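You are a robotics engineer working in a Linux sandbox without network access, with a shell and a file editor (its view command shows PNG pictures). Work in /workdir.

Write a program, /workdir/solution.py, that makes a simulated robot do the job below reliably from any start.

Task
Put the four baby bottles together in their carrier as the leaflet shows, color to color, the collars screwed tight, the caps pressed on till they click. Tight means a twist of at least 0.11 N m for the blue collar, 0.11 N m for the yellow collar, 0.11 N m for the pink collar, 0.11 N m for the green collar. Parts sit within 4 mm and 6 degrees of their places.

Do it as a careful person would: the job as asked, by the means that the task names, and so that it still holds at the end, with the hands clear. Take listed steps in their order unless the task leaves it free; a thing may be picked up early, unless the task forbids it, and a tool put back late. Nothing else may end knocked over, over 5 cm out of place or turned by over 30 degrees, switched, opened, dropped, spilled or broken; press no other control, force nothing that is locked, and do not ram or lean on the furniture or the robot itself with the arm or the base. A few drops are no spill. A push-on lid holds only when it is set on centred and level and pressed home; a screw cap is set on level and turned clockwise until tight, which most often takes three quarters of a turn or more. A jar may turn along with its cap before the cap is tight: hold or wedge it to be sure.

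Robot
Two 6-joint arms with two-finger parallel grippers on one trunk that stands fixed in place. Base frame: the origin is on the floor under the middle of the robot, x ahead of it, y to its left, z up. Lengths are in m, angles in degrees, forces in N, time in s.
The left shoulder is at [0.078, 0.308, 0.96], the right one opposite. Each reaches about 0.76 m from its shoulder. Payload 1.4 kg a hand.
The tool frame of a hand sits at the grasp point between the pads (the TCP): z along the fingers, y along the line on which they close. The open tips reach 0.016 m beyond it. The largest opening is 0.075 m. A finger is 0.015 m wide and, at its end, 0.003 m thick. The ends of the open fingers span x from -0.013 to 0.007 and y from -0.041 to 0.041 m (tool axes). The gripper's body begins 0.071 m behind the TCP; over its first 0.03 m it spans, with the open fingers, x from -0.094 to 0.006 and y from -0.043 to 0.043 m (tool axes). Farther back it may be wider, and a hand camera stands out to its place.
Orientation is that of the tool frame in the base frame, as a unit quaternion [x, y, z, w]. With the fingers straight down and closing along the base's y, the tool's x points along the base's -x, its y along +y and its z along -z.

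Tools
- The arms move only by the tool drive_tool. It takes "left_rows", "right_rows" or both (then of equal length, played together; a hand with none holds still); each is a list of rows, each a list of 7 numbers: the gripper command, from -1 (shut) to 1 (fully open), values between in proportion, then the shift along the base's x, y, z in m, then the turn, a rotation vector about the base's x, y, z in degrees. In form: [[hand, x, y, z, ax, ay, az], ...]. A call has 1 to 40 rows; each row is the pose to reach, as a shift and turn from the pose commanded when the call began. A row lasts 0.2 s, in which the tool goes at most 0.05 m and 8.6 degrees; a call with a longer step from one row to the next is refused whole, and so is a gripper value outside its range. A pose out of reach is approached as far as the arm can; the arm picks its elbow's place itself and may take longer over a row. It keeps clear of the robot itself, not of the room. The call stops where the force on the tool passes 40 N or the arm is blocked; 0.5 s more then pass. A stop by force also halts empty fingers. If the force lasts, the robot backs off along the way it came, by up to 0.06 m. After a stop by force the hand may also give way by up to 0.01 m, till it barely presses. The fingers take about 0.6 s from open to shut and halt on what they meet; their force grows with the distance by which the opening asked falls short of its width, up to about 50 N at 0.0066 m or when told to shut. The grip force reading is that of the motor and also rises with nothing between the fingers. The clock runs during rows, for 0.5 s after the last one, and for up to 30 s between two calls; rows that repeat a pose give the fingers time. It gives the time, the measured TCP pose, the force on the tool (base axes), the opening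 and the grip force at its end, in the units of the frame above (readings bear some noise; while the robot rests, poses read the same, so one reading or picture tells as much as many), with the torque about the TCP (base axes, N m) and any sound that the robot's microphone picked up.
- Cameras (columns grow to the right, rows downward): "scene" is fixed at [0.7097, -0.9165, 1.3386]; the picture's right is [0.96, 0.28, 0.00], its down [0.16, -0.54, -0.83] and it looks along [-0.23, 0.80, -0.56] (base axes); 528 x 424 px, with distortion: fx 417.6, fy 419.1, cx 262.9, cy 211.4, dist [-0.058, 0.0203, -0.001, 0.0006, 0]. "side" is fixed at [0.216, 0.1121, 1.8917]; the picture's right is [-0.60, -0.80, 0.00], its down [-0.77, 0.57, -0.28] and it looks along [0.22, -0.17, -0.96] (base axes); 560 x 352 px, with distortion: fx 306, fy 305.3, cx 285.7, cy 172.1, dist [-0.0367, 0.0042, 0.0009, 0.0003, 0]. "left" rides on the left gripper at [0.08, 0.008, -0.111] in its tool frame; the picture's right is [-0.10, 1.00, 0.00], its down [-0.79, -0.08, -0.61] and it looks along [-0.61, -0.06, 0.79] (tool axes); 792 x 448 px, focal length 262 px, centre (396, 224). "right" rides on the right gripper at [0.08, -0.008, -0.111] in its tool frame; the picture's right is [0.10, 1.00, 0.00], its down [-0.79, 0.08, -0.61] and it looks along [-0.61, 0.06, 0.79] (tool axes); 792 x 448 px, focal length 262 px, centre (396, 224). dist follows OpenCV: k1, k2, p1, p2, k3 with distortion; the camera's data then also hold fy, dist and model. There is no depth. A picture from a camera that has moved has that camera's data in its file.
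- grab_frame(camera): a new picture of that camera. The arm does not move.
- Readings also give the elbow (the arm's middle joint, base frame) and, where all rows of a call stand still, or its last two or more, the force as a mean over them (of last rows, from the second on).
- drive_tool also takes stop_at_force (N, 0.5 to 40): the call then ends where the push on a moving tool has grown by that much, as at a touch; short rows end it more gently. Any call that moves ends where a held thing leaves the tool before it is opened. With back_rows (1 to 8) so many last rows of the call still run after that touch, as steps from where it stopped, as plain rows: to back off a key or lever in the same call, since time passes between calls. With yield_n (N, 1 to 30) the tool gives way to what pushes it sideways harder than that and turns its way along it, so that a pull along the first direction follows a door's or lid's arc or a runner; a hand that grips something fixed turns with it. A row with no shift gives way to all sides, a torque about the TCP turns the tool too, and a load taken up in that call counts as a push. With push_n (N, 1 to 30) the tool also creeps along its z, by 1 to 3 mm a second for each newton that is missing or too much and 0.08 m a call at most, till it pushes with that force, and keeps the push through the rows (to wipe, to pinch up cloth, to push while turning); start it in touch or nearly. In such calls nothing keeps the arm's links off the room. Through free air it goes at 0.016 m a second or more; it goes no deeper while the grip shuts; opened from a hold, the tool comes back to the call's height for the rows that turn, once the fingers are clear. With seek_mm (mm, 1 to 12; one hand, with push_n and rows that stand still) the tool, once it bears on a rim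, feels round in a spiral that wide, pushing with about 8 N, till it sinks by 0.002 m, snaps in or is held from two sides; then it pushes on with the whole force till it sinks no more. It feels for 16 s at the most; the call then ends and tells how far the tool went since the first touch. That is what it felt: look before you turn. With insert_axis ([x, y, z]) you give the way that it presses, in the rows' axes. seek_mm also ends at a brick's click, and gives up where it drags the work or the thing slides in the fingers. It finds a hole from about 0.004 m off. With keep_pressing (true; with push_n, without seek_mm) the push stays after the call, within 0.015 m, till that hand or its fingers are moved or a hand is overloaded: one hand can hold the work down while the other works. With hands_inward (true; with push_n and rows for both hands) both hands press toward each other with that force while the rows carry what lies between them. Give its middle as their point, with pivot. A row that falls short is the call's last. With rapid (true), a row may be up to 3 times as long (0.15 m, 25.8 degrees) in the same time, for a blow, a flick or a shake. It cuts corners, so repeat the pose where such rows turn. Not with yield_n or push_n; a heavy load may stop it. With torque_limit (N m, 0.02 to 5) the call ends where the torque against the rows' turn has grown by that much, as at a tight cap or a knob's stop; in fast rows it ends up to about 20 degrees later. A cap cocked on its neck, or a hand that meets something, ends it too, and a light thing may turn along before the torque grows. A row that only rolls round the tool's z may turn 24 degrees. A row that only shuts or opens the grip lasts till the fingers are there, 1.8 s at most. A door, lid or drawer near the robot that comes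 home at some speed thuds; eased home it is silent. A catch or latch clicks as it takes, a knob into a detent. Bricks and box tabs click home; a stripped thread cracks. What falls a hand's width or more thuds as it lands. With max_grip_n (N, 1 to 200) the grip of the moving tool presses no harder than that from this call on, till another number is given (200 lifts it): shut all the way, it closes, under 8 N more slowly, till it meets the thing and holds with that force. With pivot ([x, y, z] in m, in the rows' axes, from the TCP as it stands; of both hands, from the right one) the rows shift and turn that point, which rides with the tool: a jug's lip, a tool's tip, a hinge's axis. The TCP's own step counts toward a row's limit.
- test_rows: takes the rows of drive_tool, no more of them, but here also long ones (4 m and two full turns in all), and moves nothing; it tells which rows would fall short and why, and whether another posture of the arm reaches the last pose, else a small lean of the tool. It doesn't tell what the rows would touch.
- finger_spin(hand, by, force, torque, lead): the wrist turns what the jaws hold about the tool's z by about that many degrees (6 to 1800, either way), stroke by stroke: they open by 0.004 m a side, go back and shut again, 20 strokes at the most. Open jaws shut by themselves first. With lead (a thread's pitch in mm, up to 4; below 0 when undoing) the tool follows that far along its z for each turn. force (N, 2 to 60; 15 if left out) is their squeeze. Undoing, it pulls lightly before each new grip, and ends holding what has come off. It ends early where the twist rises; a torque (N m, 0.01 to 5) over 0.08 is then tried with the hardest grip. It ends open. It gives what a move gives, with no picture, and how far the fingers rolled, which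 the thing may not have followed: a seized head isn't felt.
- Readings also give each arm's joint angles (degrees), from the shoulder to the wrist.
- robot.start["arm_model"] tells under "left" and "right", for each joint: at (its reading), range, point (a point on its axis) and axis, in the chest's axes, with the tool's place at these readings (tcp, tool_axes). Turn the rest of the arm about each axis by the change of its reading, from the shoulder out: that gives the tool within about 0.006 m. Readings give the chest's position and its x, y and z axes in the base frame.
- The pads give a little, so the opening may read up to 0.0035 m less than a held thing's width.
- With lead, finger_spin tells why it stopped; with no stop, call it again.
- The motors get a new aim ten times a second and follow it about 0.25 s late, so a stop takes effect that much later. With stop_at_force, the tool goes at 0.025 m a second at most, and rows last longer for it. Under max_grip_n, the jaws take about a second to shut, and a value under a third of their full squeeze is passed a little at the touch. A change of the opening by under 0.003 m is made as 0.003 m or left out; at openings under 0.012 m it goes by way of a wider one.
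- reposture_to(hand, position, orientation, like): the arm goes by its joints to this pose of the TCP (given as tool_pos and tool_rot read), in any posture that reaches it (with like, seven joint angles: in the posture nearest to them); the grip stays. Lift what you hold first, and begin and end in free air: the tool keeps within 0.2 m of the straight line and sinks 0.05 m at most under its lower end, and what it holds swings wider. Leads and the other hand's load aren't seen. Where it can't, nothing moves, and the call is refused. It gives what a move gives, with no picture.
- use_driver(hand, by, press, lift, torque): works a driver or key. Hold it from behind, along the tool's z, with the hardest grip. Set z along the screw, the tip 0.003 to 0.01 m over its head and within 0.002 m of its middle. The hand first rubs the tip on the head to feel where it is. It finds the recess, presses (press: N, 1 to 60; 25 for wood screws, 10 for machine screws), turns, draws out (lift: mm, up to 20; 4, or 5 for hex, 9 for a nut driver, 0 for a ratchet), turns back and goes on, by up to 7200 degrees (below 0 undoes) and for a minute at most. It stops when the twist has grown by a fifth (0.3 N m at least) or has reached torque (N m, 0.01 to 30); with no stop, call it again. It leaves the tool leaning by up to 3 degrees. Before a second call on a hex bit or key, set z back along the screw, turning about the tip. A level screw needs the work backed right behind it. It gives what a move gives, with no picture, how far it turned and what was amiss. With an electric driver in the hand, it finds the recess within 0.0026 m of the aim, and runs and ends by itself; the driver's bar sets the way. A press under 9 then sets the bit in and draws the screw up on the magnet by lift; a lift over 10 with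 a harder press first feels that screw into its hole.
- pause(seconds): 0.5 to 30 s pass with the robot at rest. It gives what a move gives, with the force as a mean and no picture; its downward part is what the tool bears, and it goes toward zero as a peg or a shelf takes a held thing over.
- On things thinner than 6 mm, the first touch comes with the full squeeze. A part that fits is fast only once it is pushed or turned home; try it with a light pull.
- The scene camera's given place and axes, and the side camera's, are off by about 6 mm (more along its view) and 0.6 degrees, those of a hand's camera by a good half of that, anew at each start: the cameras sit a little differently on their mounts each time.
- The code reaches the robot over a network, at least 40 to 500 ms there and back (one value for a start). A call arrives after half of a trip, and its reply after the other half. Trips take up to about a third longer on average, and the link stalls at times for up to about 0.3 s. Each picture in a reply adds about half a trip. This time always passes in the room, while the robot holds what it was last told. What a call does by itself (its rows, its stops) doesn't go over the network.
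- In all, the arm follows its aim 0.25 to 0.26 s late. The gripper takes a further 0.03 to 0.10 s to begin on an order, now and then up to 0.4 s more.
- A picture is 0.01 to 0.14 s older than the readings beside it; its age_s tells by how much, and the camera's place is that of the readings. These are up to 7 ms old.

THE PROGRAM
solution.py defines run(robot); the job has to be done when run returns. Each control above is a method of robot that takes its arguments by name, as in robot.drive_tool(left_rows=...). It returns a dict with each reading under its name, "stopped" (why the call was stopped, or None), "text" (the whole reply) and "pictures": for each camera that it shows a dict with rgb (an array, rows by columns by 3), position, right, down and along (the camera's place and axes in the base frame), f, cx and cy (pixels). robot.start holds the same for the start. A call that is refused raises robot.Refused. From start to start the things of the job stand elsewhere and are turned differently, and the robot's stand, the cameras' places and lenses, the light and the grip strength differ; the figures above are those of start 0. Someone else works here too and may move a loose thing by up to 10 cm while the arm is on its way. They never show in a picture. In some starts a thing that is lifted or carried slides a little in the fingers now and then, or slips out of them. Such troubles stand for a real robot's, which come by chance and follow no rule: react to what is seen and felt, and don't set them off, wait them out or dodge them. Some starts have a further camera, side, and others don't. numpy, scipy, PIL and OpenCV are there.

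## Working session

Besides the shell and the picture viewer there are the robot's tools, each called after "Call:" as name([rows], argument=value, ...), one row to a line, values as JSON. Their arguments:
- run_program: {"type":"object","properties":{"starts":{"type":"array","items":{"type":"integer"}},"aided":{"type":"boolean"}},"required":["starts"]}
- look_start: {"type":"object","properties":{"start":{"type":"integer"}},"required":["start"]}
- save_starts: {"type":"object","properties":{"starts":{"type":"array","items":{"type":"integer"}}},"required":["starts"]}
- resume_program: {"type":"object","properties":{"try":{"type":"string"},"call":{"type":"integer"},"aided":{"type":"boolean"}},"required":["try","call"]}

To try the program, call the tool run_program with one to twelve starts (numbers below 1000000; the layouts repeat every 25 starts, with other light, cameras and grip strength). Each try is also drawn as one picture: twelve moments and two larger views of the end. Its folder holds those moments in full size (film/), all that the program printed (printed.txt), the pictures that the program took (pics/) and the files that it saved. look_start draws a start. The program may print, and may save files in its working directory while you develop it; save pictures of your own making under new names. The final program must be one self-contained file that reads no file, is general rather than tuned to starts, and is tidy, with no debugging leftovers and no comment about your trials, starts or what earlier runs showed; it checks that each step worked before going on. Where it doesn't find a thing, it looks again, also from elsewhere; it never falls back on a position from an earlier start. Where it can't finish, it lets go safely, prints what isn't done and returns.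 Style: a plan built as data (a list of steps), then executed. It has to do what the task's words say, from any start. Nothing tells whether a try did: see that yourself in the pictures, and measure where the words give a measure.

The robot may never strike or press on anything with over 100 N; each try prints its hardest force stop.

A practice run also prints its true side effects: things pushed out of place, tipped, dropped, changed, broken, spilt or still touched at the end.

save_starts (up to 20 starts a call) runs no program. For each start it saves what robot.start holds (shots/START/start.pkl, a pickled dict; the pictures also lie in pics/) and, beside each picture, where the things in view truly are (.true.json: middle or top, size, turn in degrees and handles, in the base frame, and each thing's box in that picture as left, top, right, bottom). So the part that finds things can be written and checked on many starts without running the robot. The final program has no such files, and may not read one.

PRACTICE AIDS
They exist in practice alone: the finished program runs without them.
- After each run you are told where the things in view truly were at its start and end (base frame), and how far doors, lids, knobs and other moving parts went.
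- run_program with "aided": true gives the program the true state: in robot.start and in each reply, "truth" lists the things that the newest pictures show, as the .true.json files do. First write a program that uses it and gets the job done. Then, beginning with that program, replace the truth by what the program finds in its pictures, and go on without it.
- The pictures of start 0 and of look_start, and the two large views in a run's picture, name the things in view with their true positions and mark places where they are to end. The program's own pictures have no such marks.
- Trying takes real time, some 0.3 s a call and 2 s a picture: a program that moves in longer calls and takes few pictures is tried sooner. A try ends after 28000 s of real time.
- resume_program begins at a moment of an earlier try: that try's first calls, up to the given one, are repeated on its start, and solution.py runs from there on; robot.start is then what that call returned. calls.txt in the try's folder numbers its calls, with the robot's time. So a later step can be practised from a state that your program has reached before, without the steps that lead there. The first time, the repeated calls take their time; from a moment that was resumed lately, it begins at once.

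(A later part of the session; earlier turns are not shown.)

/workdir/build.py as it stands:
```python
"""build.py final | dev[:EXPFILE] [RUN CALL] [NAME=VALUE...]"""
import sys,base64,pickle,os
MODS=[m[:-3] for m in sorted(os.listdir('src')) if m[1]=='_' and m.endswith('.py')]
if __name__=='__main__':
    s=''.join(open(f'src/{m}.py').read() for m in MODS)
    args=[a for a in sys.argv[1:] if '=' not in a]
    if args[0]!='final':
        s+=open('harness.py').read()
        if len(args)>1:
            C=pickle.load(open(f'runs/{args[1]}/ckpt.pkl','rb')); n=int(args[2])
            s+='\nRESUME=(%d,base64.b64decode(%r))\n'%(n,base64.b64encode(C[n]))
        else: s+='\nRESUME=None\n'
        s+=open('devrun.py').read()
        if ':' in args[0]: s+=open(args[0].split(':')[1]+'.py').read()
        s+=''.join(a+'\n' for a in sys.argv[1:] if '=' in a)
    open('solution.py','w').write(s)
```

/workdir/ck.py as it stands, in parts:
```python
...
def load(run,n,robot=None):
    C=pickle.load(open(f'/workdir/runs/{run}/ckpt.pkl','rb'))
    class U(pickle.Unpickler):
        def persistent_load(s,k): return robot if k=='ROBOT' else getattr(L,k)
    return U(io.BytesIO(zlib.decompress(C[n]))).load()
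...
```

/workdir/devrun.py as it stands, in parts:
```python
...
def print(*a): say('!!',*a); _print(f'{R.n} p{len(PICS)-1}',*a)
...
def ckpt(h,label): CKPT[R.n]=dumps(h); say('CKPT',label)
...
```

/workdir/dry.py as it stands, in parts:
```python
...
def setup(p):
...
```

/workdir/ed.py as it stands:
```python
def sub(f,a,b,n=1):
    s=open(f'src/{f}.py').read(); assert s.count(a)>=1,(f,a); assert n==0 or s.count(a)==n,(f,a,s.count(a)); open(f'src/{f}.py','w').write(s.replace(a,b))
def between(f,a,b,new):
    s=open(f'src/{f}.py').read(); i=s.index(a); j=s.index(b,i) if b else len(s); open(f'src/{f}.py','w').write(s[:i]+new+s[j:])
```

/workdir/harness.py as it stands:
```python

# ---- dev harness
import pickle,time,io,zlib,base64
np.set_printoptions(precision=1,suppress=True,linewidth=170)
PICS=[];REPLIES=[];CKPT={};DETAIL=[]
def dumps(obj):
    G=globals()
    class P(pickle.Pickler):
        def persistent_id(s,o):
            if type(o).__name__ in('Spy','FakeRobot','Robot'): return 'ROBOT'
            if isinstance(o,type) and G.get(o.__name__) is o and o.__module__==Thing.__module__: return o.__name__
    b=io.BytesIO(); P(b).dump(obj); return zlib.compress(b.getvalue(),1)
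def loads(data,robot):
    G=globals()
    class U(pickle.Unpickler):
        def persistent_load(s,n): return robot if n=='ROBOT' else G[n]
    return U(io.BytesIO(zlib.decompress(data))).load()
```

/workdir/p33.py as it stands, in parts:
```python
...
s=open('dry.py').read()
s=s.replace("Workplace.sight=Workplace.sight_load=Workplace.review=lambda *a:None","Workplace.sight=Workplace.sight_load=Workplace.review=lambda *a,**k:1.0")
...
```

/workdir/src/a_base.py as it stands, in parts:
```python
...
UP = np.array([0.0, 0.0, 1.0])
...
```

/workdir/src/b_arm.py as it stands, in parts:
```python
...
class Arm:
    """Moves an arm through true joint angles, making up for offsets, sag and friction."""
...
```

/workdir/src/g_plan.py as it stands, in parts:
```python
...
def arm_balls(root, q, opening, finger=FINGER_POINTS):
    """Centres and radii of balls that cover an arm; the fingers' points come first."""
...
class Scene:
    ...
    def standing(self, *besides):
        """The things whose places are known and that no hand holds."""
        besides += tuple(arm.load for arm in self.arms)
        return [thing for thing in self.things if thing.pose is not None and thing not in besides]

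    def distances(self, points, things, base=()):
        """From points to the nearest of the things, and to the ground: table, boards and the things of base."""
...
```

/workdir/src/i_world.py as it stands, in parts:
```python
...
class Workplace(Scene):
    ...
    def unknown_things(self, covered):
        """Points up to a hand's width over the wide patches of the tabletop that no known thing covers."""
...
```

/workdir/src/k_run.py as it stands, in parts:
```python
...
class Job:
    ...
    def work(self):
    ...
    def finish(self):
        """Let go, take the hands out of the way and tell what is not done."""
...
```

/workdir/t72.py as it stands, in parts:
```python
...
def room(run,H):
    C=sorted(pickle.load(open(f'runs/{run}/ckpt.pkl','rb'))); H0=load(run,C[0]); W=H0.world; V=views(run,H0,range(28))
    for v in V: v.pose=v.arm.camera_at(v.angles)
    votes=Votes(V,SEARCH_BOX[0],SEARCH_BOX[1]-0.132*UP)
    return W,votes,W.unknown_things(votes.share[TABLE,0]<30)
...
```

View /workdir/tmp/e2.png

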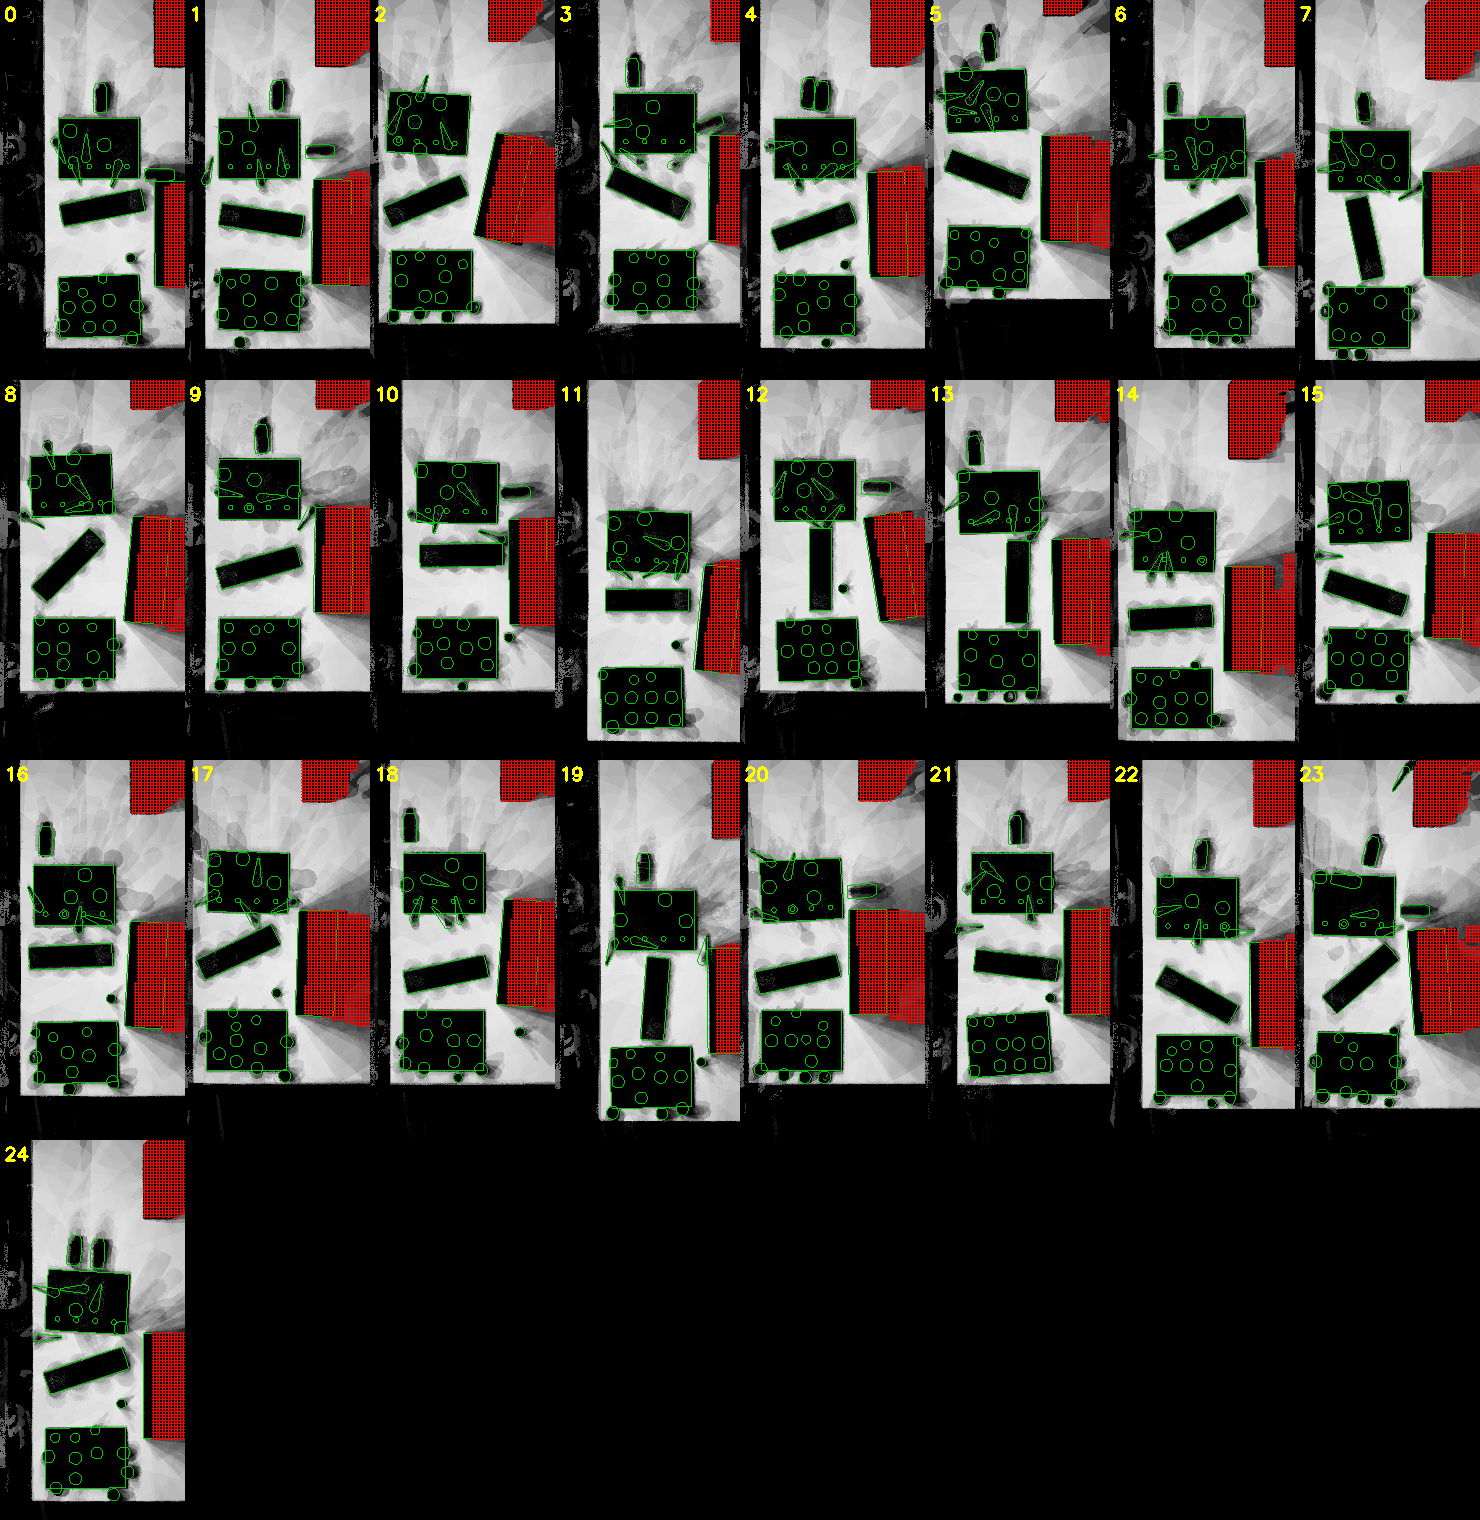

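```bash
cd /workdir && python - <<'E'
from ed import between
between('i_world','    def unknown_things','    def hints','''    def unknown_things(self, covered):
        """Points up to a hand's width over the wide patches of the tabletop that no known thing covers."""
        extent = cv2.rectangle(np.zeros_like(self.tabletop), cv2.boundingRect(self.tabletop), 1, cv2.FILLED)
        covered &= cv2.erode(extent, np.ones((25, 25))) > 0
        for things, gap in ((self.standing(*self.parts), 0.04), (self.standing(), 0.015)):
            apart, ground = self.distances(self.floor + 0.03 * UP, things)
            covered &= (apart > gap) & (ground > 0.029)
        wide = cv2.morphologyEx(np.uint8(covered), cv2.MORPH_OPEN, np.ones((17, 17))) > 0
        patches = self.floor[::3, ::3][wide[::3, ::3]]
        return KDTree(np.concatenate([np.zeros((1, 3))] + [patches + height * UP for height in (0.02, 0.05, 0.08)]))

''')
E
ls runs | tail -40; cat dry.py | head -60; sed -n 1,200p runs/037_start223/printed.txt | cut -c1-160 | head -70
```

```text
034_start209
034_start210
034_start211
035_start200
035_start206
035_start209
035_start212
035_start213
035_start214
035_start215
035_start216
035_start217
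035_start218
035_start219
035_start220
036_start217
037_start221
037_start222
037_start223
037_start224
037_start225
037_start231
037_start238
037_start239
037_start240
037_start241
037_start244
037_start269
038_start312
038_start313
038_start314
038_start315
038_start316
038_start317
038_start319
038_start320
038_start321
038_start322
038_start323
039_start323
"""kinematic dry run over dev worlds: dry.py [-v] idx..."""
from dev import *
from build import MODS
import io,contextlib
L=lib(*MODS,'debug'); from lib import *
exec(open('harness.py').read(),L.__dict__)
VERB='-v' in sys.argv; G=types.SimpleNamespace(t=0,calls=0,looks=0,s='',width=0,turn=0)
def send(a,commands,grips=None,**o):
    grips=np.broadcast_to(a.grip if grips is None else grips,len(commands)); G.t+=.2*len(commands)+.9; G.calls+=1
    P=forward(a.nominal_root,np.array([a.command,*commands]))
    assert np.linalg.norm(np.diff(P[:,:3,3],axis=0),axis=1).max()<.05 and np.linalg.norm(rotvec_of(P[1:]@invert(P[:-1])),axis=1).max()<8.6*DEG
    for c in commands: a.reading=np.clip(a.reading,c-FRICTION_LAG,c+FRICTION_LAG)
    a.command=np.array(commands[-1]); a.grip=float(grips[-1]); a.opening=G.width if a.grip==-1 else (a.grip+1)/2*FULL_OPEN
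Arm.send=send
def look(a): G.looks+=1; G.t+=.3
Arm.look=look
_bear=Arm.bear
def bear(a,P,F):
    _bear(a,P,0*np.asarray(F)); a.moment=np.array([0,0,.3 if np.linalg.norm(np.reshape(F,(-1,3))[-1])>25 else .05]); a.heard='snap'
Arm.bear=bear
Workplace.sight=Workplace.sight_load=Workplace.review=lambda *a,**k:1.0
def sits(w,part,colour,views,l=1): part.pose=w.seat(part.kind,colour,part in w.fast).pose; return True
Workplace.sits=sits
Hands.survey=lambda h:h.park(); Hands.explore=lambda *a:None
_take=Hands.take
def take(h,m):
    G.width=m.grasp.width; lean=np.arctan2(m.grasp.pose[0,2],-m.grasp.pose[2,2])/DEG
    G.s+=f' {m.thing.kind[:3]}{m.arm.name[0].upper()}{m.cost:.1f}'+(f'/{lean:.0f}°' if abs(lean)>20 else '')+(f'/w{m.grasp.width*1e3:.0f}' if m.thing.kind in ZONES and abs(m.grasp.width*1e3-ZONES[m.thing.kind][0][0])>1 else ''); _take(h,m)
Hands.take=take
_shunt=Hands.shunt
def shunt(h,m,spot): G.s+=' ['; _shunt(h,m,spot); G.s+=f' ->{spot.pose[0,3]:.2f},{spot.pose[1,3]:.2f} t{m.thing.tilt/DEG:.0f}]'
Hands.shunt=shunt
_stroke=Hands.stroke
def stroke(h,*a): o=_stroke(h,*a); G.width=.048; G.s+=f' S{o[0].name[0].upper()}{len(o[1])*6}/{np.arccos(-o[1][0][2,2])/DEG:.0f}'; return o
Hands.stroke=stroke
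def pr(*a): G.s+=' !!'+' '.join(map(str,a)).replace('Could not ','').replace('the ','')[:40]+'!!'
L.print=pr
import os
DEV=DEV+[f'028_start{k}' for k in (112,113,114,115,117,118,119,120)]+sorted(x[5:] for x in glob.glob('runs/029_start*'))
def setup(p):
    r=FakeRobot(layout(p)); r.Refused=ZeroDivisionError
    if os.path.exists(f'runs/{p}/world.pkl'): W=L.loads(open(f'runs/{p}/world.pkl','rb').read(),r)
    else: C=pickle.load(open(f'runs/{p}/ckpt.pkl','rb')); W=L.loads(C[min(C)],r).world
    pass; global J; J=Job(r); h=J.hands; h.arms=W.arms; h.world=W
    W.cluttered=W.clutter.query(W.floor+.03*UP,distance_upper_bound=.04)[0]<1
    for a in h.arms:
        a.reading=a.parked-a.offset; a.command=a.reading.copy(); a.moment=np.zeros(3); a.shunned=[]; a.astray=False
    for t in W.parts: t.pose=W.grounded(t)
    return h
if __name__=='__main__':
  from maps import draw
  import cv2
  for i in [int(x) for x in sys.argv[1:] if x[0]!='-']:
    p=DEV[i]; h=setup(p); W=h.world; G.t=G.calls=G.looks=0; G.s=''; t0=time.time()
    im=[draw(L,W.things,str(layout(p)))]
    if '-c' in sys.argv:
        c0=carrier_costs(W,W.carrier,W.carrier.pose[None])[0]
        try: h.fetch('carrier','')
        except Failed as e: pr(e)
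        G.s+=f' cost {c0:.1f}->{carrier_costs(W,W.carrier,W.carrier.pose[None])[0]:.1f} {reaches(W,apply(W.carrier.pose,W.carrier.shape.places))}'.replace('\n','')
738 p182 All four bottles are put together.
calls 738 t1411 cpu 122
```

```bash
cd /workdir && sed -n 60,100p dry.py; cat harness.py | head -80; ls runs/037_start223 runs/039_start323; grep -n "FakeRobot" -A22 dev.py | head -70
```

```text
        G.s+=f' cost {c0:.1f}->{carrier_costs(W,W.carrier,W.carrier.pose[None])[0]:.1f} {reaches(W,apply(W.carrier.pose,W.carrier.shape.places))}'.replace('\n','')
        cv2.imwrite(f'tmp/m{i:02d}.png',draw(L,W.things,str(layout(p))))
    else:
        try: J.work(); J.finish()
        except Exception as e:
            import traceback; traceback.print_exc()
    print(f'L{layout(p)} cpu{time.time()-t0:.0f} t{G.t:.0f} calls{G.calls} looks{G.looks}:',G.s,flush=True)

# ---- dev harness
import pickle,time,io,zlib,base64
np.set_printoptions(precision=1,suppress=True,linewidth=170)
PICS=[];REPLIES=[];CKPT={};DETAIL=[]
def dumps(obj):
    G=globals()
    class P(pickle.Pickler):
        def persistent_id(s,o):
            if type(o).__name__ in('Spy','FakeRobot','Robot'): return 'ROBOT'
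            if isinstance(o,type) and G.get(o.__name__) is o and o.__module__==Thing.__module__: return o.__name__
    b=io.BytesIO(); P(b).dump(obj); return zlib.compress(b.getvalue(),1)
def loads(data,robot):
    G=globals()
    class U(pickle.Unpickler):
        def persistent_load(s,n): return robot if n=='ROBOT' else G[n]
    return U(io.BytesIO(zlib.decompress(data))).load()
runs/037_start223:
calls.txt
ckpt.pkl
detail.txt
film
film.png
log.pkl
pics
printed.txt
solution.py

runs/039_start323:
calls.txt
film
film.png
pics
printed.txt
solution.py
9:class FakeRobot:
10-    def __init__(s,k=0): s.start=pickle.load(open(f'/workdir/shots/{k%25}/start.pkl','rb'))
11-def load_views(L,path,k=0):
12:    log=pickle.load(open(path,'rb')); r=FakeRobot(k); A=[L.Arm(r,n) for n in('left','right')]; V=[]; last={}
13-    for e in log:
14-        a=A[e['hand']=='right']
15-        rgb=e['rgb'] if e['rgb'].ndim==3 else L.cv2.imdecode(e['rgb'],1)
16-        if 'angles' not in e:
17-            d=e['reading']-last.get(a.name,a.solve(L.tool_pose((0.25,0.42*a.side,0.98),15*a.side))[0]); last[a.name]=e['reading']
18-            e['angles']=e['reading']+L.gravity_sag(a.root,e['reading'])-L.JOINT_LASH*np.clip(d/.002,-1,1)
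19-        v=L.View(a,rgb,261.6,np.array([395.5,223.5]),e['angles'],e['opening'],a.camera_at(e['angles'])); v.cache['e']=e; V.append(v)
20-    return A,V
21-def calibrated(L,run,k,n=28):
22-    import os
23-    A,V=load_views(L,f'runs/{run}/log.pkl',k); f=f'runs/{run}/cal.pkl'
24-    if not os.path.exists(f):
25-        X=L.calibrate(A,V[:n]); pickle.dump(([(a.offset,a.mount,a.root) for a in A],[v.pose for v in V[:n]],X,dict(L.DEBUG)),open(f,'wb'))
26-    c,P,X,D=pickle.load(open(f,'rb')); L.DEBUG.update(D)
27-    for a,o in zip(A,c): a.offset,a.mount,a.root=o
28-    for i,v in enumerate(V): v.pose=P[i] if i<n else v.arm.camera_at(v.angles)
29-    return A,V,X
30-def crop(v,c,half,zoom=4):
31-    import cv2
32-    u=v.project(np.array([c]))[0]; r=int(half*v.focal/((c-v.eye)@v.pose[:3,2]))
33-    o=u-r; M=np.array([[zoom,0,-o[0]*zoom],[0,zoom,-o[1]*zoom]])
34-    return M,2*r*zoom
```

```bash
cd /workdir && cat > t73.py <<'E'
import sys,pickle,os,subprocess,glob
runs={}
for f in sorted(glob.glob('runs/03[2-7]_start*/ckpt.pkl')):
    run=f.split('/')[1]
    if not run.startswith('036'): runs[int(run.split('start')[1])%25]=run
if sys.argv[1]=='make':
    import t72
    out={}
    for lay,run in runs.items(): out[lay]=t72.room(run,None)[2].data
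    pickle.dump(out,open('tmp/unknown.pkl','wb')); sys.exit()
args=sys.argv[1:]; sys.argv=sys.argv[:1]
import dry
from dry import *
U=pickle.load(open('tmp/unknown.pkl','rb'))
_send=Arm.send
def send(a,commands,grips=None,**o):
    q=np.array(commands)+a.offset; q=np.r_[q,(q[1:]+q[:-1])/2]
    P,R=arm_balls(a.root,q,a.opening)
    G.near=min(G.near,(G.tree.query(P)[0]-R).min()); _send(a,commands,grips,**o)
Arm.send=send
for lay in map(int,args):
  for on in (0,1):
    h=setup(runs[lay]); W=h.world; G.t=G.calls=G.looks=0; G.s=''; t0=time.time()
    pts=U[lay]; block=pts[(pts[:,1]>0.42)&(pts[:,2]<W.table+0.06)]
    G.tree=KDTree(np.r_[block,[[9,9,9]]]); G.near=9
    W.unknown=KDTree(pts if on else np.zeros((1,3)))
    dry.J.work(); dry.J.finish()
    print(f'L{lay} on{on} near {G.near*1e3:.0f} cpu{time.time()-t0:.0f} t{G.t:.0f}:',G.s[:330],G.s[-50:],flush=True)
E
export OMP_NUM_THREADS=1; python t73.py make && (python t73.py 23 0 10 > tmp/a.txt 2>&1 & python t73.py 19 3 9 > tmp/b.txt 2>&1; wait; cat tmp/a.txt tmp/b.txt)
```

```text
L23 on0 near 7 cpu20 t1209:  [ carR0.5 ->0.33,-0.03 t0] botL0.0 [ botL2.1/128° ->0.49,0.03 t90] botR0.9/45° botL2.5/75°/w37 botL1.5/60°/w37 tubL0.1 tubL1.3/68° tubL2.0/-38° [ tubL7.3/128°/w8 ->0.33,0.26 t82] tubL0.5/45° nipR0.1/23° nipR0.0 nipR0.0 nipR1.6/w11 colR0.1/23° SL240/0 colR1.5/-38° SL240/0 colR0.0 SR240/0 colR0.0 SR246/0 capR0.2/23° capR0.2/30° c 0.0 capR0.1 !!All four bottles are put together.!!
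L23 on1 near 42 cpu21 t1211:  [ carR0.5 ->0.33,-0.03 t0] botL0.0 [ botL2.1/128° ->0.49,0.03 t90] botR0.9/45° botL2.5/75°/w37 botL1.5/60°/w37 tubL0.1 tubL1.3/68° tubL2.0/-38° [ tubL7.3/128°/w8 ->0.33,0.26 t82] tubL0.5/45° nipR0.1/23° nipR0.0 nipR0.0 nipR1.6/w11 colR0.1/23° SL240/0 colR1.5/-38° SL240/0 colR0.0 SR240/0 colR0.0 SR246/0 capR0.2/23° capR0.2/30° c 0.0 capR0.1 !!All four bottles are put together.!!
L0 on0 near 175 cpu18 t1175:  [ carL0.6 ->0.36,-0.06 t0] botL0.2/30° !!put yellow bottle: no grasp brings bottl!! botL2.0/75° botL0.1 [ botL7.2/135° ->0.52,0.01 t90] botR0.9/45° tubL0.7/45° tubL0.6/38° tubL2.3/60° tubL2.9/-67°/w36 nipR0.0 nipR0.0 nipR0.0 nipR0.3/38° colR0.1 SR246/0 colR0.0 SR240/0 colR0.3/38° SL240/0 colR0.1 SL240/0 capR0.0 capR0.8/45° capR capR0.1/23° !!All four bottles are put together.!!
L0 on1 near 175 cpu18 t1175:  [ carL0.6 ->0.36,-0.06 t0] botL0.2/30° !!put yellow bottle: no grasp brings bottl!! botL2.0/75° botL0.1 [ botL7.2/135° ->0.52,0.01 t90] botR0.9/45° tubL0.7/45° tubL0.6/38° tubL2.3/60° tubL2.9/-67°/w36 nipR0.0 nipR0.0 nipR0.0 nipR0.3/38° colR0.1 SR246/0 colR0.0 SR240/0 colR0.3/38° SL240/0 colR0.1 SL240/0 capR0.0 capR0.8/45° capR capR0.1/23° !!All four bottles are put together.!!
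L10 on0 near 258 cpu28 t1276:  [ carL0.6 ->0.39,0.09 t0] botL0.0 [ botL2.4/135° ->0.52,0.07 t90] botR1.4/-45° botL0.0 botL0.0 tubL0.7/45° tubL1.8/38° [ tubL3.3/113°/w36 ->0.42,0.39 t82] tubL0.5/38° [ tubL4.7/-82°/w36 ->0.57,0.04 t82] tubR0.8/-38° nipL0.1 nipL0.1/23° nipR0.1 nipR0.5/45° colR1.6/52° SL240/0 colL0.4/38° SL240/0 colR0.1/23° SL240/0 colR0.0 SL240 capR0.1/23° !!All four bottles are put together.!!
L10 on1 near 258 cpu29 t1276:  [ carL0.6 ->0.39,0.09 t0] botL0.0 [ botL2.4/135° ->0.52,0.07 t90] botR1.4/-45° botL0.0 botL0.0 tubL0.7/45° tubL1.8/38° [ tubL3.3/113°/w36 ->0.42,0.39 t82] tubL0.5/38° [ tubL4.7/-82°/w36 ->0.57,0.04 t82] tubR0.8/-38° nipL0.1 nipL0.1/23° nipR0.1 nipR0.5/45° colR1.6/52° SL240/0 colL0.4/38° SL240/0 colR0.1/23° SL240/0 colR0.0 SL240 capR0.1/23° !!All four bottles are put together.!!
L19 on0 near 208 cpu20 t1172:  [ carR0.5 ->0.39,-0.09 t0] botL0.0 botL0.4/38° botL0.1/23° botL1.3/52° tubL0.6/45° tubL1.1/38° tubR1.8/45°/w36 !!put green tube: no grasp brings tube to !! !!put green tube: no grasp brings tube to !! [ tubL7.4/-60° ->0.49,0.28 t82] tubR0.7/-30° nipR0.1/23° nipR0.0 nipR0.0 nipR1.1/45° colR0.1/23° SL234/0 colR0.0 SR234/0 colR0.3 capR0.2/30° !!All four bottles are put together.!!
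L19 on1 near 208 cpu21 t1172:  [ carR0.5 ->0.39,-0.09 t0] botL0.0 botL0.4/38° botL0.1/23° botL1.3/52° tubL0.6/45° tubL1.1/38° tubR1.8/45°/w36 !!put green tube: no grasp brings tube to !! !!put green tube: no grasp brings tube to !! [ tubL7.4/-60° ->0.49,0.28 t82] tubR0.7/-30° nipR0.1/23° nipR0.0 nipR0.0 nipR1.1/45° colR0.1/23° SL234/0 colR0.0 SR234/0 colR0.3 capR0.2/30° !!All four bottles are put together.!!
L3 on0 near 227 cpu28 t1231:  [ carL0.7 ->0.44,0.04 t0] botL1.8/75° [ botL5.1/135° ->0.33,0.59 t90] botL1.1/52° botL0.0 botL0.1 tubL0.9/60° tubL1.4/75° [ tubL2.9/120°/w36 ->0.32,0.15 t82] tubL1.4/75° !!put green tube: no grasp brings tube to !! [ tubL8.4/-75°/w8 ->0.47,0.35 t82] tubL0.5/38° nipL0.4/38° nipR0.2/30° nipR0.1 nipR0.5/45° colR1.5/52° SL234/8 col 23° capR0.1 !!All four bottles are put together.!!
L3 on1 near 227 cpu28 t1231:  [ carL0.7 ->0.44,0.04 t0] botL1.8/75° [ botL5.1/135° ->0.33,0.59 t90] botL1.1/52° botL0.0 botL0.1 tubL0.9/60° tubL1.4/75° [ tubL2.9/120°/w36 ->0.32,0.15 t82] tubL1.4/75° !!put green tube: no grasp brings tube to !! [ tubL8.4/-75°/w8 ->0.47,0.35 t82] tubL0.5/38° nipL0.4/38° nipR0.2/30° nipR0.1 nipR0.5/45° colR1.5/52° SL234/8 col 23° capR0.1 !!All four bottles are put together.!!
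L9 on0 near 193 cpu23 t1224:  [ carL0.6 ->0.34,0.09 t0] botL0.0 botL0.1 botL4.2/68° botL0.0 tubL0.0 tubL1.6/-60° [ tubL3.5/-90°/w36 ->0.49,0.07 t82] tubL0.7/45° [ tubL4.7/113°/w8 ->0.49,0.18 t82] tubR1.0/-38° nipL0.1 nipR0.1/23° nipR0.0 nipR0.0 colL0.4/38° SL246/0 colR0.2/23° SL246/0 colR0.1 SL240/0 colR0.0 SR234/0 capR0.5/38° capR0.2/30° capR0.1 capR0.1 !! 0.1 capR0.1 !!All four bottles are put together.!!
L9 on1 near 193 cpu25 t1224:  [ carL0.6 ->0.34,0.09 t0] botL0.0 botL0.1 botL4.2/68° botL0.0 tubL0.0 tubL1.6/-60° [ tubL3.5/-90°/w36 ->0.49,0.07 t82] tubL0.7/45° [ tubL4.7/113°/w8 ->0.49,0.18 t82] tubR1.0/-38° nipL0.1 nipR0.1/23° nipR0.0 nipR0.0 colL0.4/38° SL246/0 colR0.2/23° SL246/0 colR0.1 SL240/0 colR0.0 SR234/0 capR0.5/38° capR0.2/30° capR0.1 capR0.1 !! 0.1 capR0.1 !!All four bottles are put together.!!
```

```bash
cd /workdir && export OMP_NUM_THREADS=1; (timeout 560 python t73.py 1 2 4 5 6 7 8 11 12 13 > tmp/a.txt 2>&1 & timeout 560 python t73.py 14 15 16 17 18 20 21 22 24 > tmp/b.txt 2>&1; wait; cat tmp/a.txt tmp/b.txt | awk '{n=gsub(/!!/,"!!"); print $1,$2,$3,$4,$5,$6,n/2,$(NF-2),$(NF-1),$NF}')
```

```text
L1 on0 near 109 cpu22 t1211: 1 are put together.!!
L1 on1 near 109 cpu24 t1211: 1 are put together.!!
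L2 on0 near 236 cpu29 t1221: 1.5 are put together.!!
L2 on1 near 236 cpu31 t1221: 1.5 are put together.!!
L4 on0 near 140 cpu25 t1211: 1.5 are put together.!!
L4 on1 near 140 cpu26 t1211: 1.5 are put together.!!
L5 on0 near 201 cpu25 t1219: 1 are put together.!!
L5 on1 near 201 cpu25 t1219: 1 are put together.!!
L6 on0 near 269 cpu20 t1170: 1.5 are put together.!!
L6 on1 near 269 cpu20 t1170: 1.5 are put together.!!
L7 on0 near 141 cpu19 t1164: 2 are put together.!!
L7 on1 near 141 cpu20 t1164: 2 are put together.!!
L8 on0 near 235 cpu18 t1200: 1.5 are put together.!!
L8 on1 near 235 cpu19 t1200: 1.5 are put together.!!
L11 on0 near 162 cpu17 t1150: 1.5 are put together.!!
L11 on1 near 162 cpu18 t1150: 1.5 are put together.!!
L12 on0 near 236 cpu21 t1206: 1.5 are put together.!!
L12 on1 near 236 cpu21 t1206: 1.5 are put together.!!
L13 on0 near 182 cpu145 t1172: 4 are put together.!!
L14 on0 near 207 cpu19 t1170: 2 are put together.!!
L14 on1 near 207 cpu19 t1170: 2 are put together.!!
L15 on0 near 163 cpu29 t1225: 1 are put together.!!
L15 on1 near 163 cpu31 t1225: 1 are put together.!!
L16 on0 near 221 cpu18 t1187: 1.5 are put together.!!
L16 on1 near 221 cpu17 t1187: 1.5 are put together.!!
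L17 on0 near 255 cpu15 t1189: 2 are put together.!!
L17 on1 near 255 cpu16 t1189: 2 are put together.!!
L18 on0 near 233 cpu23 t1151: 2 are put together.!!
L18 on1 near 233 cpu24 t1151: 2 are put together.!!
L20 on0 near 188 cpu25 t1212: 2 are put together.!!
L20 on1 near 188 cpu26 t1212: 2 are put together.!!
L21 on0 near 188 cpu16 t1152: 2 are put together.!!
L21 on1 near 188 cpu16 t1152: 2 are put together.!!
L22 on0 near 156 cpu20 t1174: 1.5 are put together.!!
L22 on1 near 156 cpu20 t1174: 1.5 are put together.!!
L24 on0 near 131 cpu20 t1167: 1.5 are put together.!!
L24 on1 near 131 cpu19 t1167: 1.5 are put together.!!
```

```bash
cd /workdir && export OMP_NUM_THREADS=1; grep "^L13" tmp/a.txt; cat runs/037_start238/printed.txt | cut -c1-200; cat runs/038_start313/printed.txt; timeout 500 python t73.py 13
```

```text
L13 on0 near 182 cpu145 t1172:  !!fetch carrier: carrier cannot be brought!! !!fetch carrier: carrier cannot be brought!! !!fetch carrier: carrier cannot be brought!! [ carR1.0/30° ->0.36,0.05 t0] botL0.1 botL0.1 botL0.0 botL1.3/60° tubL0.3/38° tubL0.6/45° tubL0.8/45° tubL2.0/60° nipR0.0 nipR0.0 nipR0.1 nipR0.2/30° colR0.1 SR240/0 colR0.0 SL234/0 colR0.1/23°  capR0.2/30° !!All four bottles are put together.!!
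60 p27 Could not fetch the carrier: the carrier cannot be brought within reach.
60 p27 Could not fetch the carrier: the carrier cannot be brought within reach.
60 p27 Could not fetch the carrier: the carrier cannot be brought within reach.
727 p177 All four bottles are put together.
calls 727 t1330 cpu 261
Could not fetch the carrier: the carrier cannot be brought within reach.
Could not fetch the carrier: the carrier cannot be brought within reach.
Could not fetch the carrier: the carrier cannot be brought within reach.
Could not put the blue tube: the teal tube is not where it was.
Could not put the yellow collar: the yellow collar is not where it was.
Could not put the pink cap: the fingers did not get hold of the pink cap.
All four bottles are put together.
L13 on0 near 182 cpu139 t1172:  !!fetch carrier: carrier cannot be brought!! !!fetch carrier: carrier cannot be brought!! !!fetch carrier: carrier cannot be brought!! [ carR1.0/30° ->0.36,0.05 t0] botL0.1 botL0.1 botL0.0 botL1.3/60° tubL0.3/38° tubL0.6/45° tubL0.8/45° tubL2.0/60° nipR0.0 nipR0.0 nipR0.1 nipR0.2/30° colR0.1 SR240/0 colR0.0 SL234/0 colR0.1/23°  capR0.2/30° !!All four bottles are put together.!!
L13 on1 near 182 cpu149 t1172:  !!fetch carrier: carrier cannot be brought!! !!fetch carrier: carrier cannot be brought!! !!fetch carrier: carrier cannot be brought!! [ carR1.0/30° ->0.36,0.05 t0] botL0.1 botL0.1 botL0.0 botL1.3/60° tubL0.3/38° tubL0.6/45° tubL0.8/45° tubL2.0/60° nipR0.0 nipR0.0 nipR0.1 nipR0.2/30° colR0.1 SR240/0 colR0.0 SL234/0 colR0.1/23°  capR0.2/30° !!All four bottles are put together.!!
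```

```bash
cd /workdir && python build.py final && awk 'length>120' solution.py | wc -l && wc -l solution.py && python -m pyflakes solution.py 2>&1 | head; python -c "import ast;ast.parse(open('solution.py').read())"; md5sum solution.py; cp solution.py bak/final_040.py; cp -r src bak/src_040; diff bak/final_038.py solution.py
```

```text
0
2546 solution.py
python3.13: No module named pyflakes
5cd804fab8d51b8537e4888cf148c4be  solution.py
1303a1304,1305
> # The room over floor that something unknown covers: enough for a grasp, but for a route only as a last resort.
> SCANT = 0.009
1339c1341
<         self.clutter = KDTree(np.zeros((1, 3)))
---
>         self.clutter = self.unknown = KDTree(np.zeros((1, 3)))
1371,1373c1373,1376
<         clutter = self.clutter.query(points[:, coarse], distance_upper_bound=0.1)[0] - radii[coarse] - 0.02
<         body = body_room(arm, self.other(arm), q, opening)
<         return np.min([(apart - radii).min(1), clutter.min(1), body], 0).clip(max=AMPLE), ground[:, :fingers].min(1)
---
>         clutter, unknown = ((tree.query(points[:, coarse], distance_upper_bound=0.1)[0] - radii[coarse]).min(1) - 0.02
>                             for tree in (self.clutter, self.unknown))
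>         rooms = (apart - radii).min(1), clutter, unknown.clip(SCANT), body_room(arm, self.other(arm), q, opening)
>         return np.min(rooms, 0).clip(max=AMPLE), ground[:, :fingers].min(1)
1855a1859,1870
>         self.unknown = self.unknown_things(votes.share[TABLE, 0] < 30)
> 
>     def unknown_things(self, covered):
>         """Points up to a hand's width over the wide patches of the tabletop that no known thing covers."""
>         extent = cv2.rectangle(np.zeros_like(self.tabletop), cv2.boundingRect(self.tabletop), 1, cv2.FILLED)
>         covered &= cv2.erode(extent, np.ones((25, 25))) > 0
>         for things, gap in ((self.standing(*self.parts), 0.04), (self.standing(), 0.015)):
>             apart, ground = self.distances(self.floor + 0.03 * UP, things)
>             covered &= (apart > gap) & (ground > 0.029)
>         wide = cv2.morphologyEx(np.uint8(covered), cv2.MORPH_OPEN, np.ones((17, 17))) > 0
>         patches = self.floor[::3, ::3][wide[::3, ::3]]
>         return KDTree(np.concatenate([np.zeros((1, 3))] + [patches + height * UP for height in (0.02, 0.05, 0.08)]))
```

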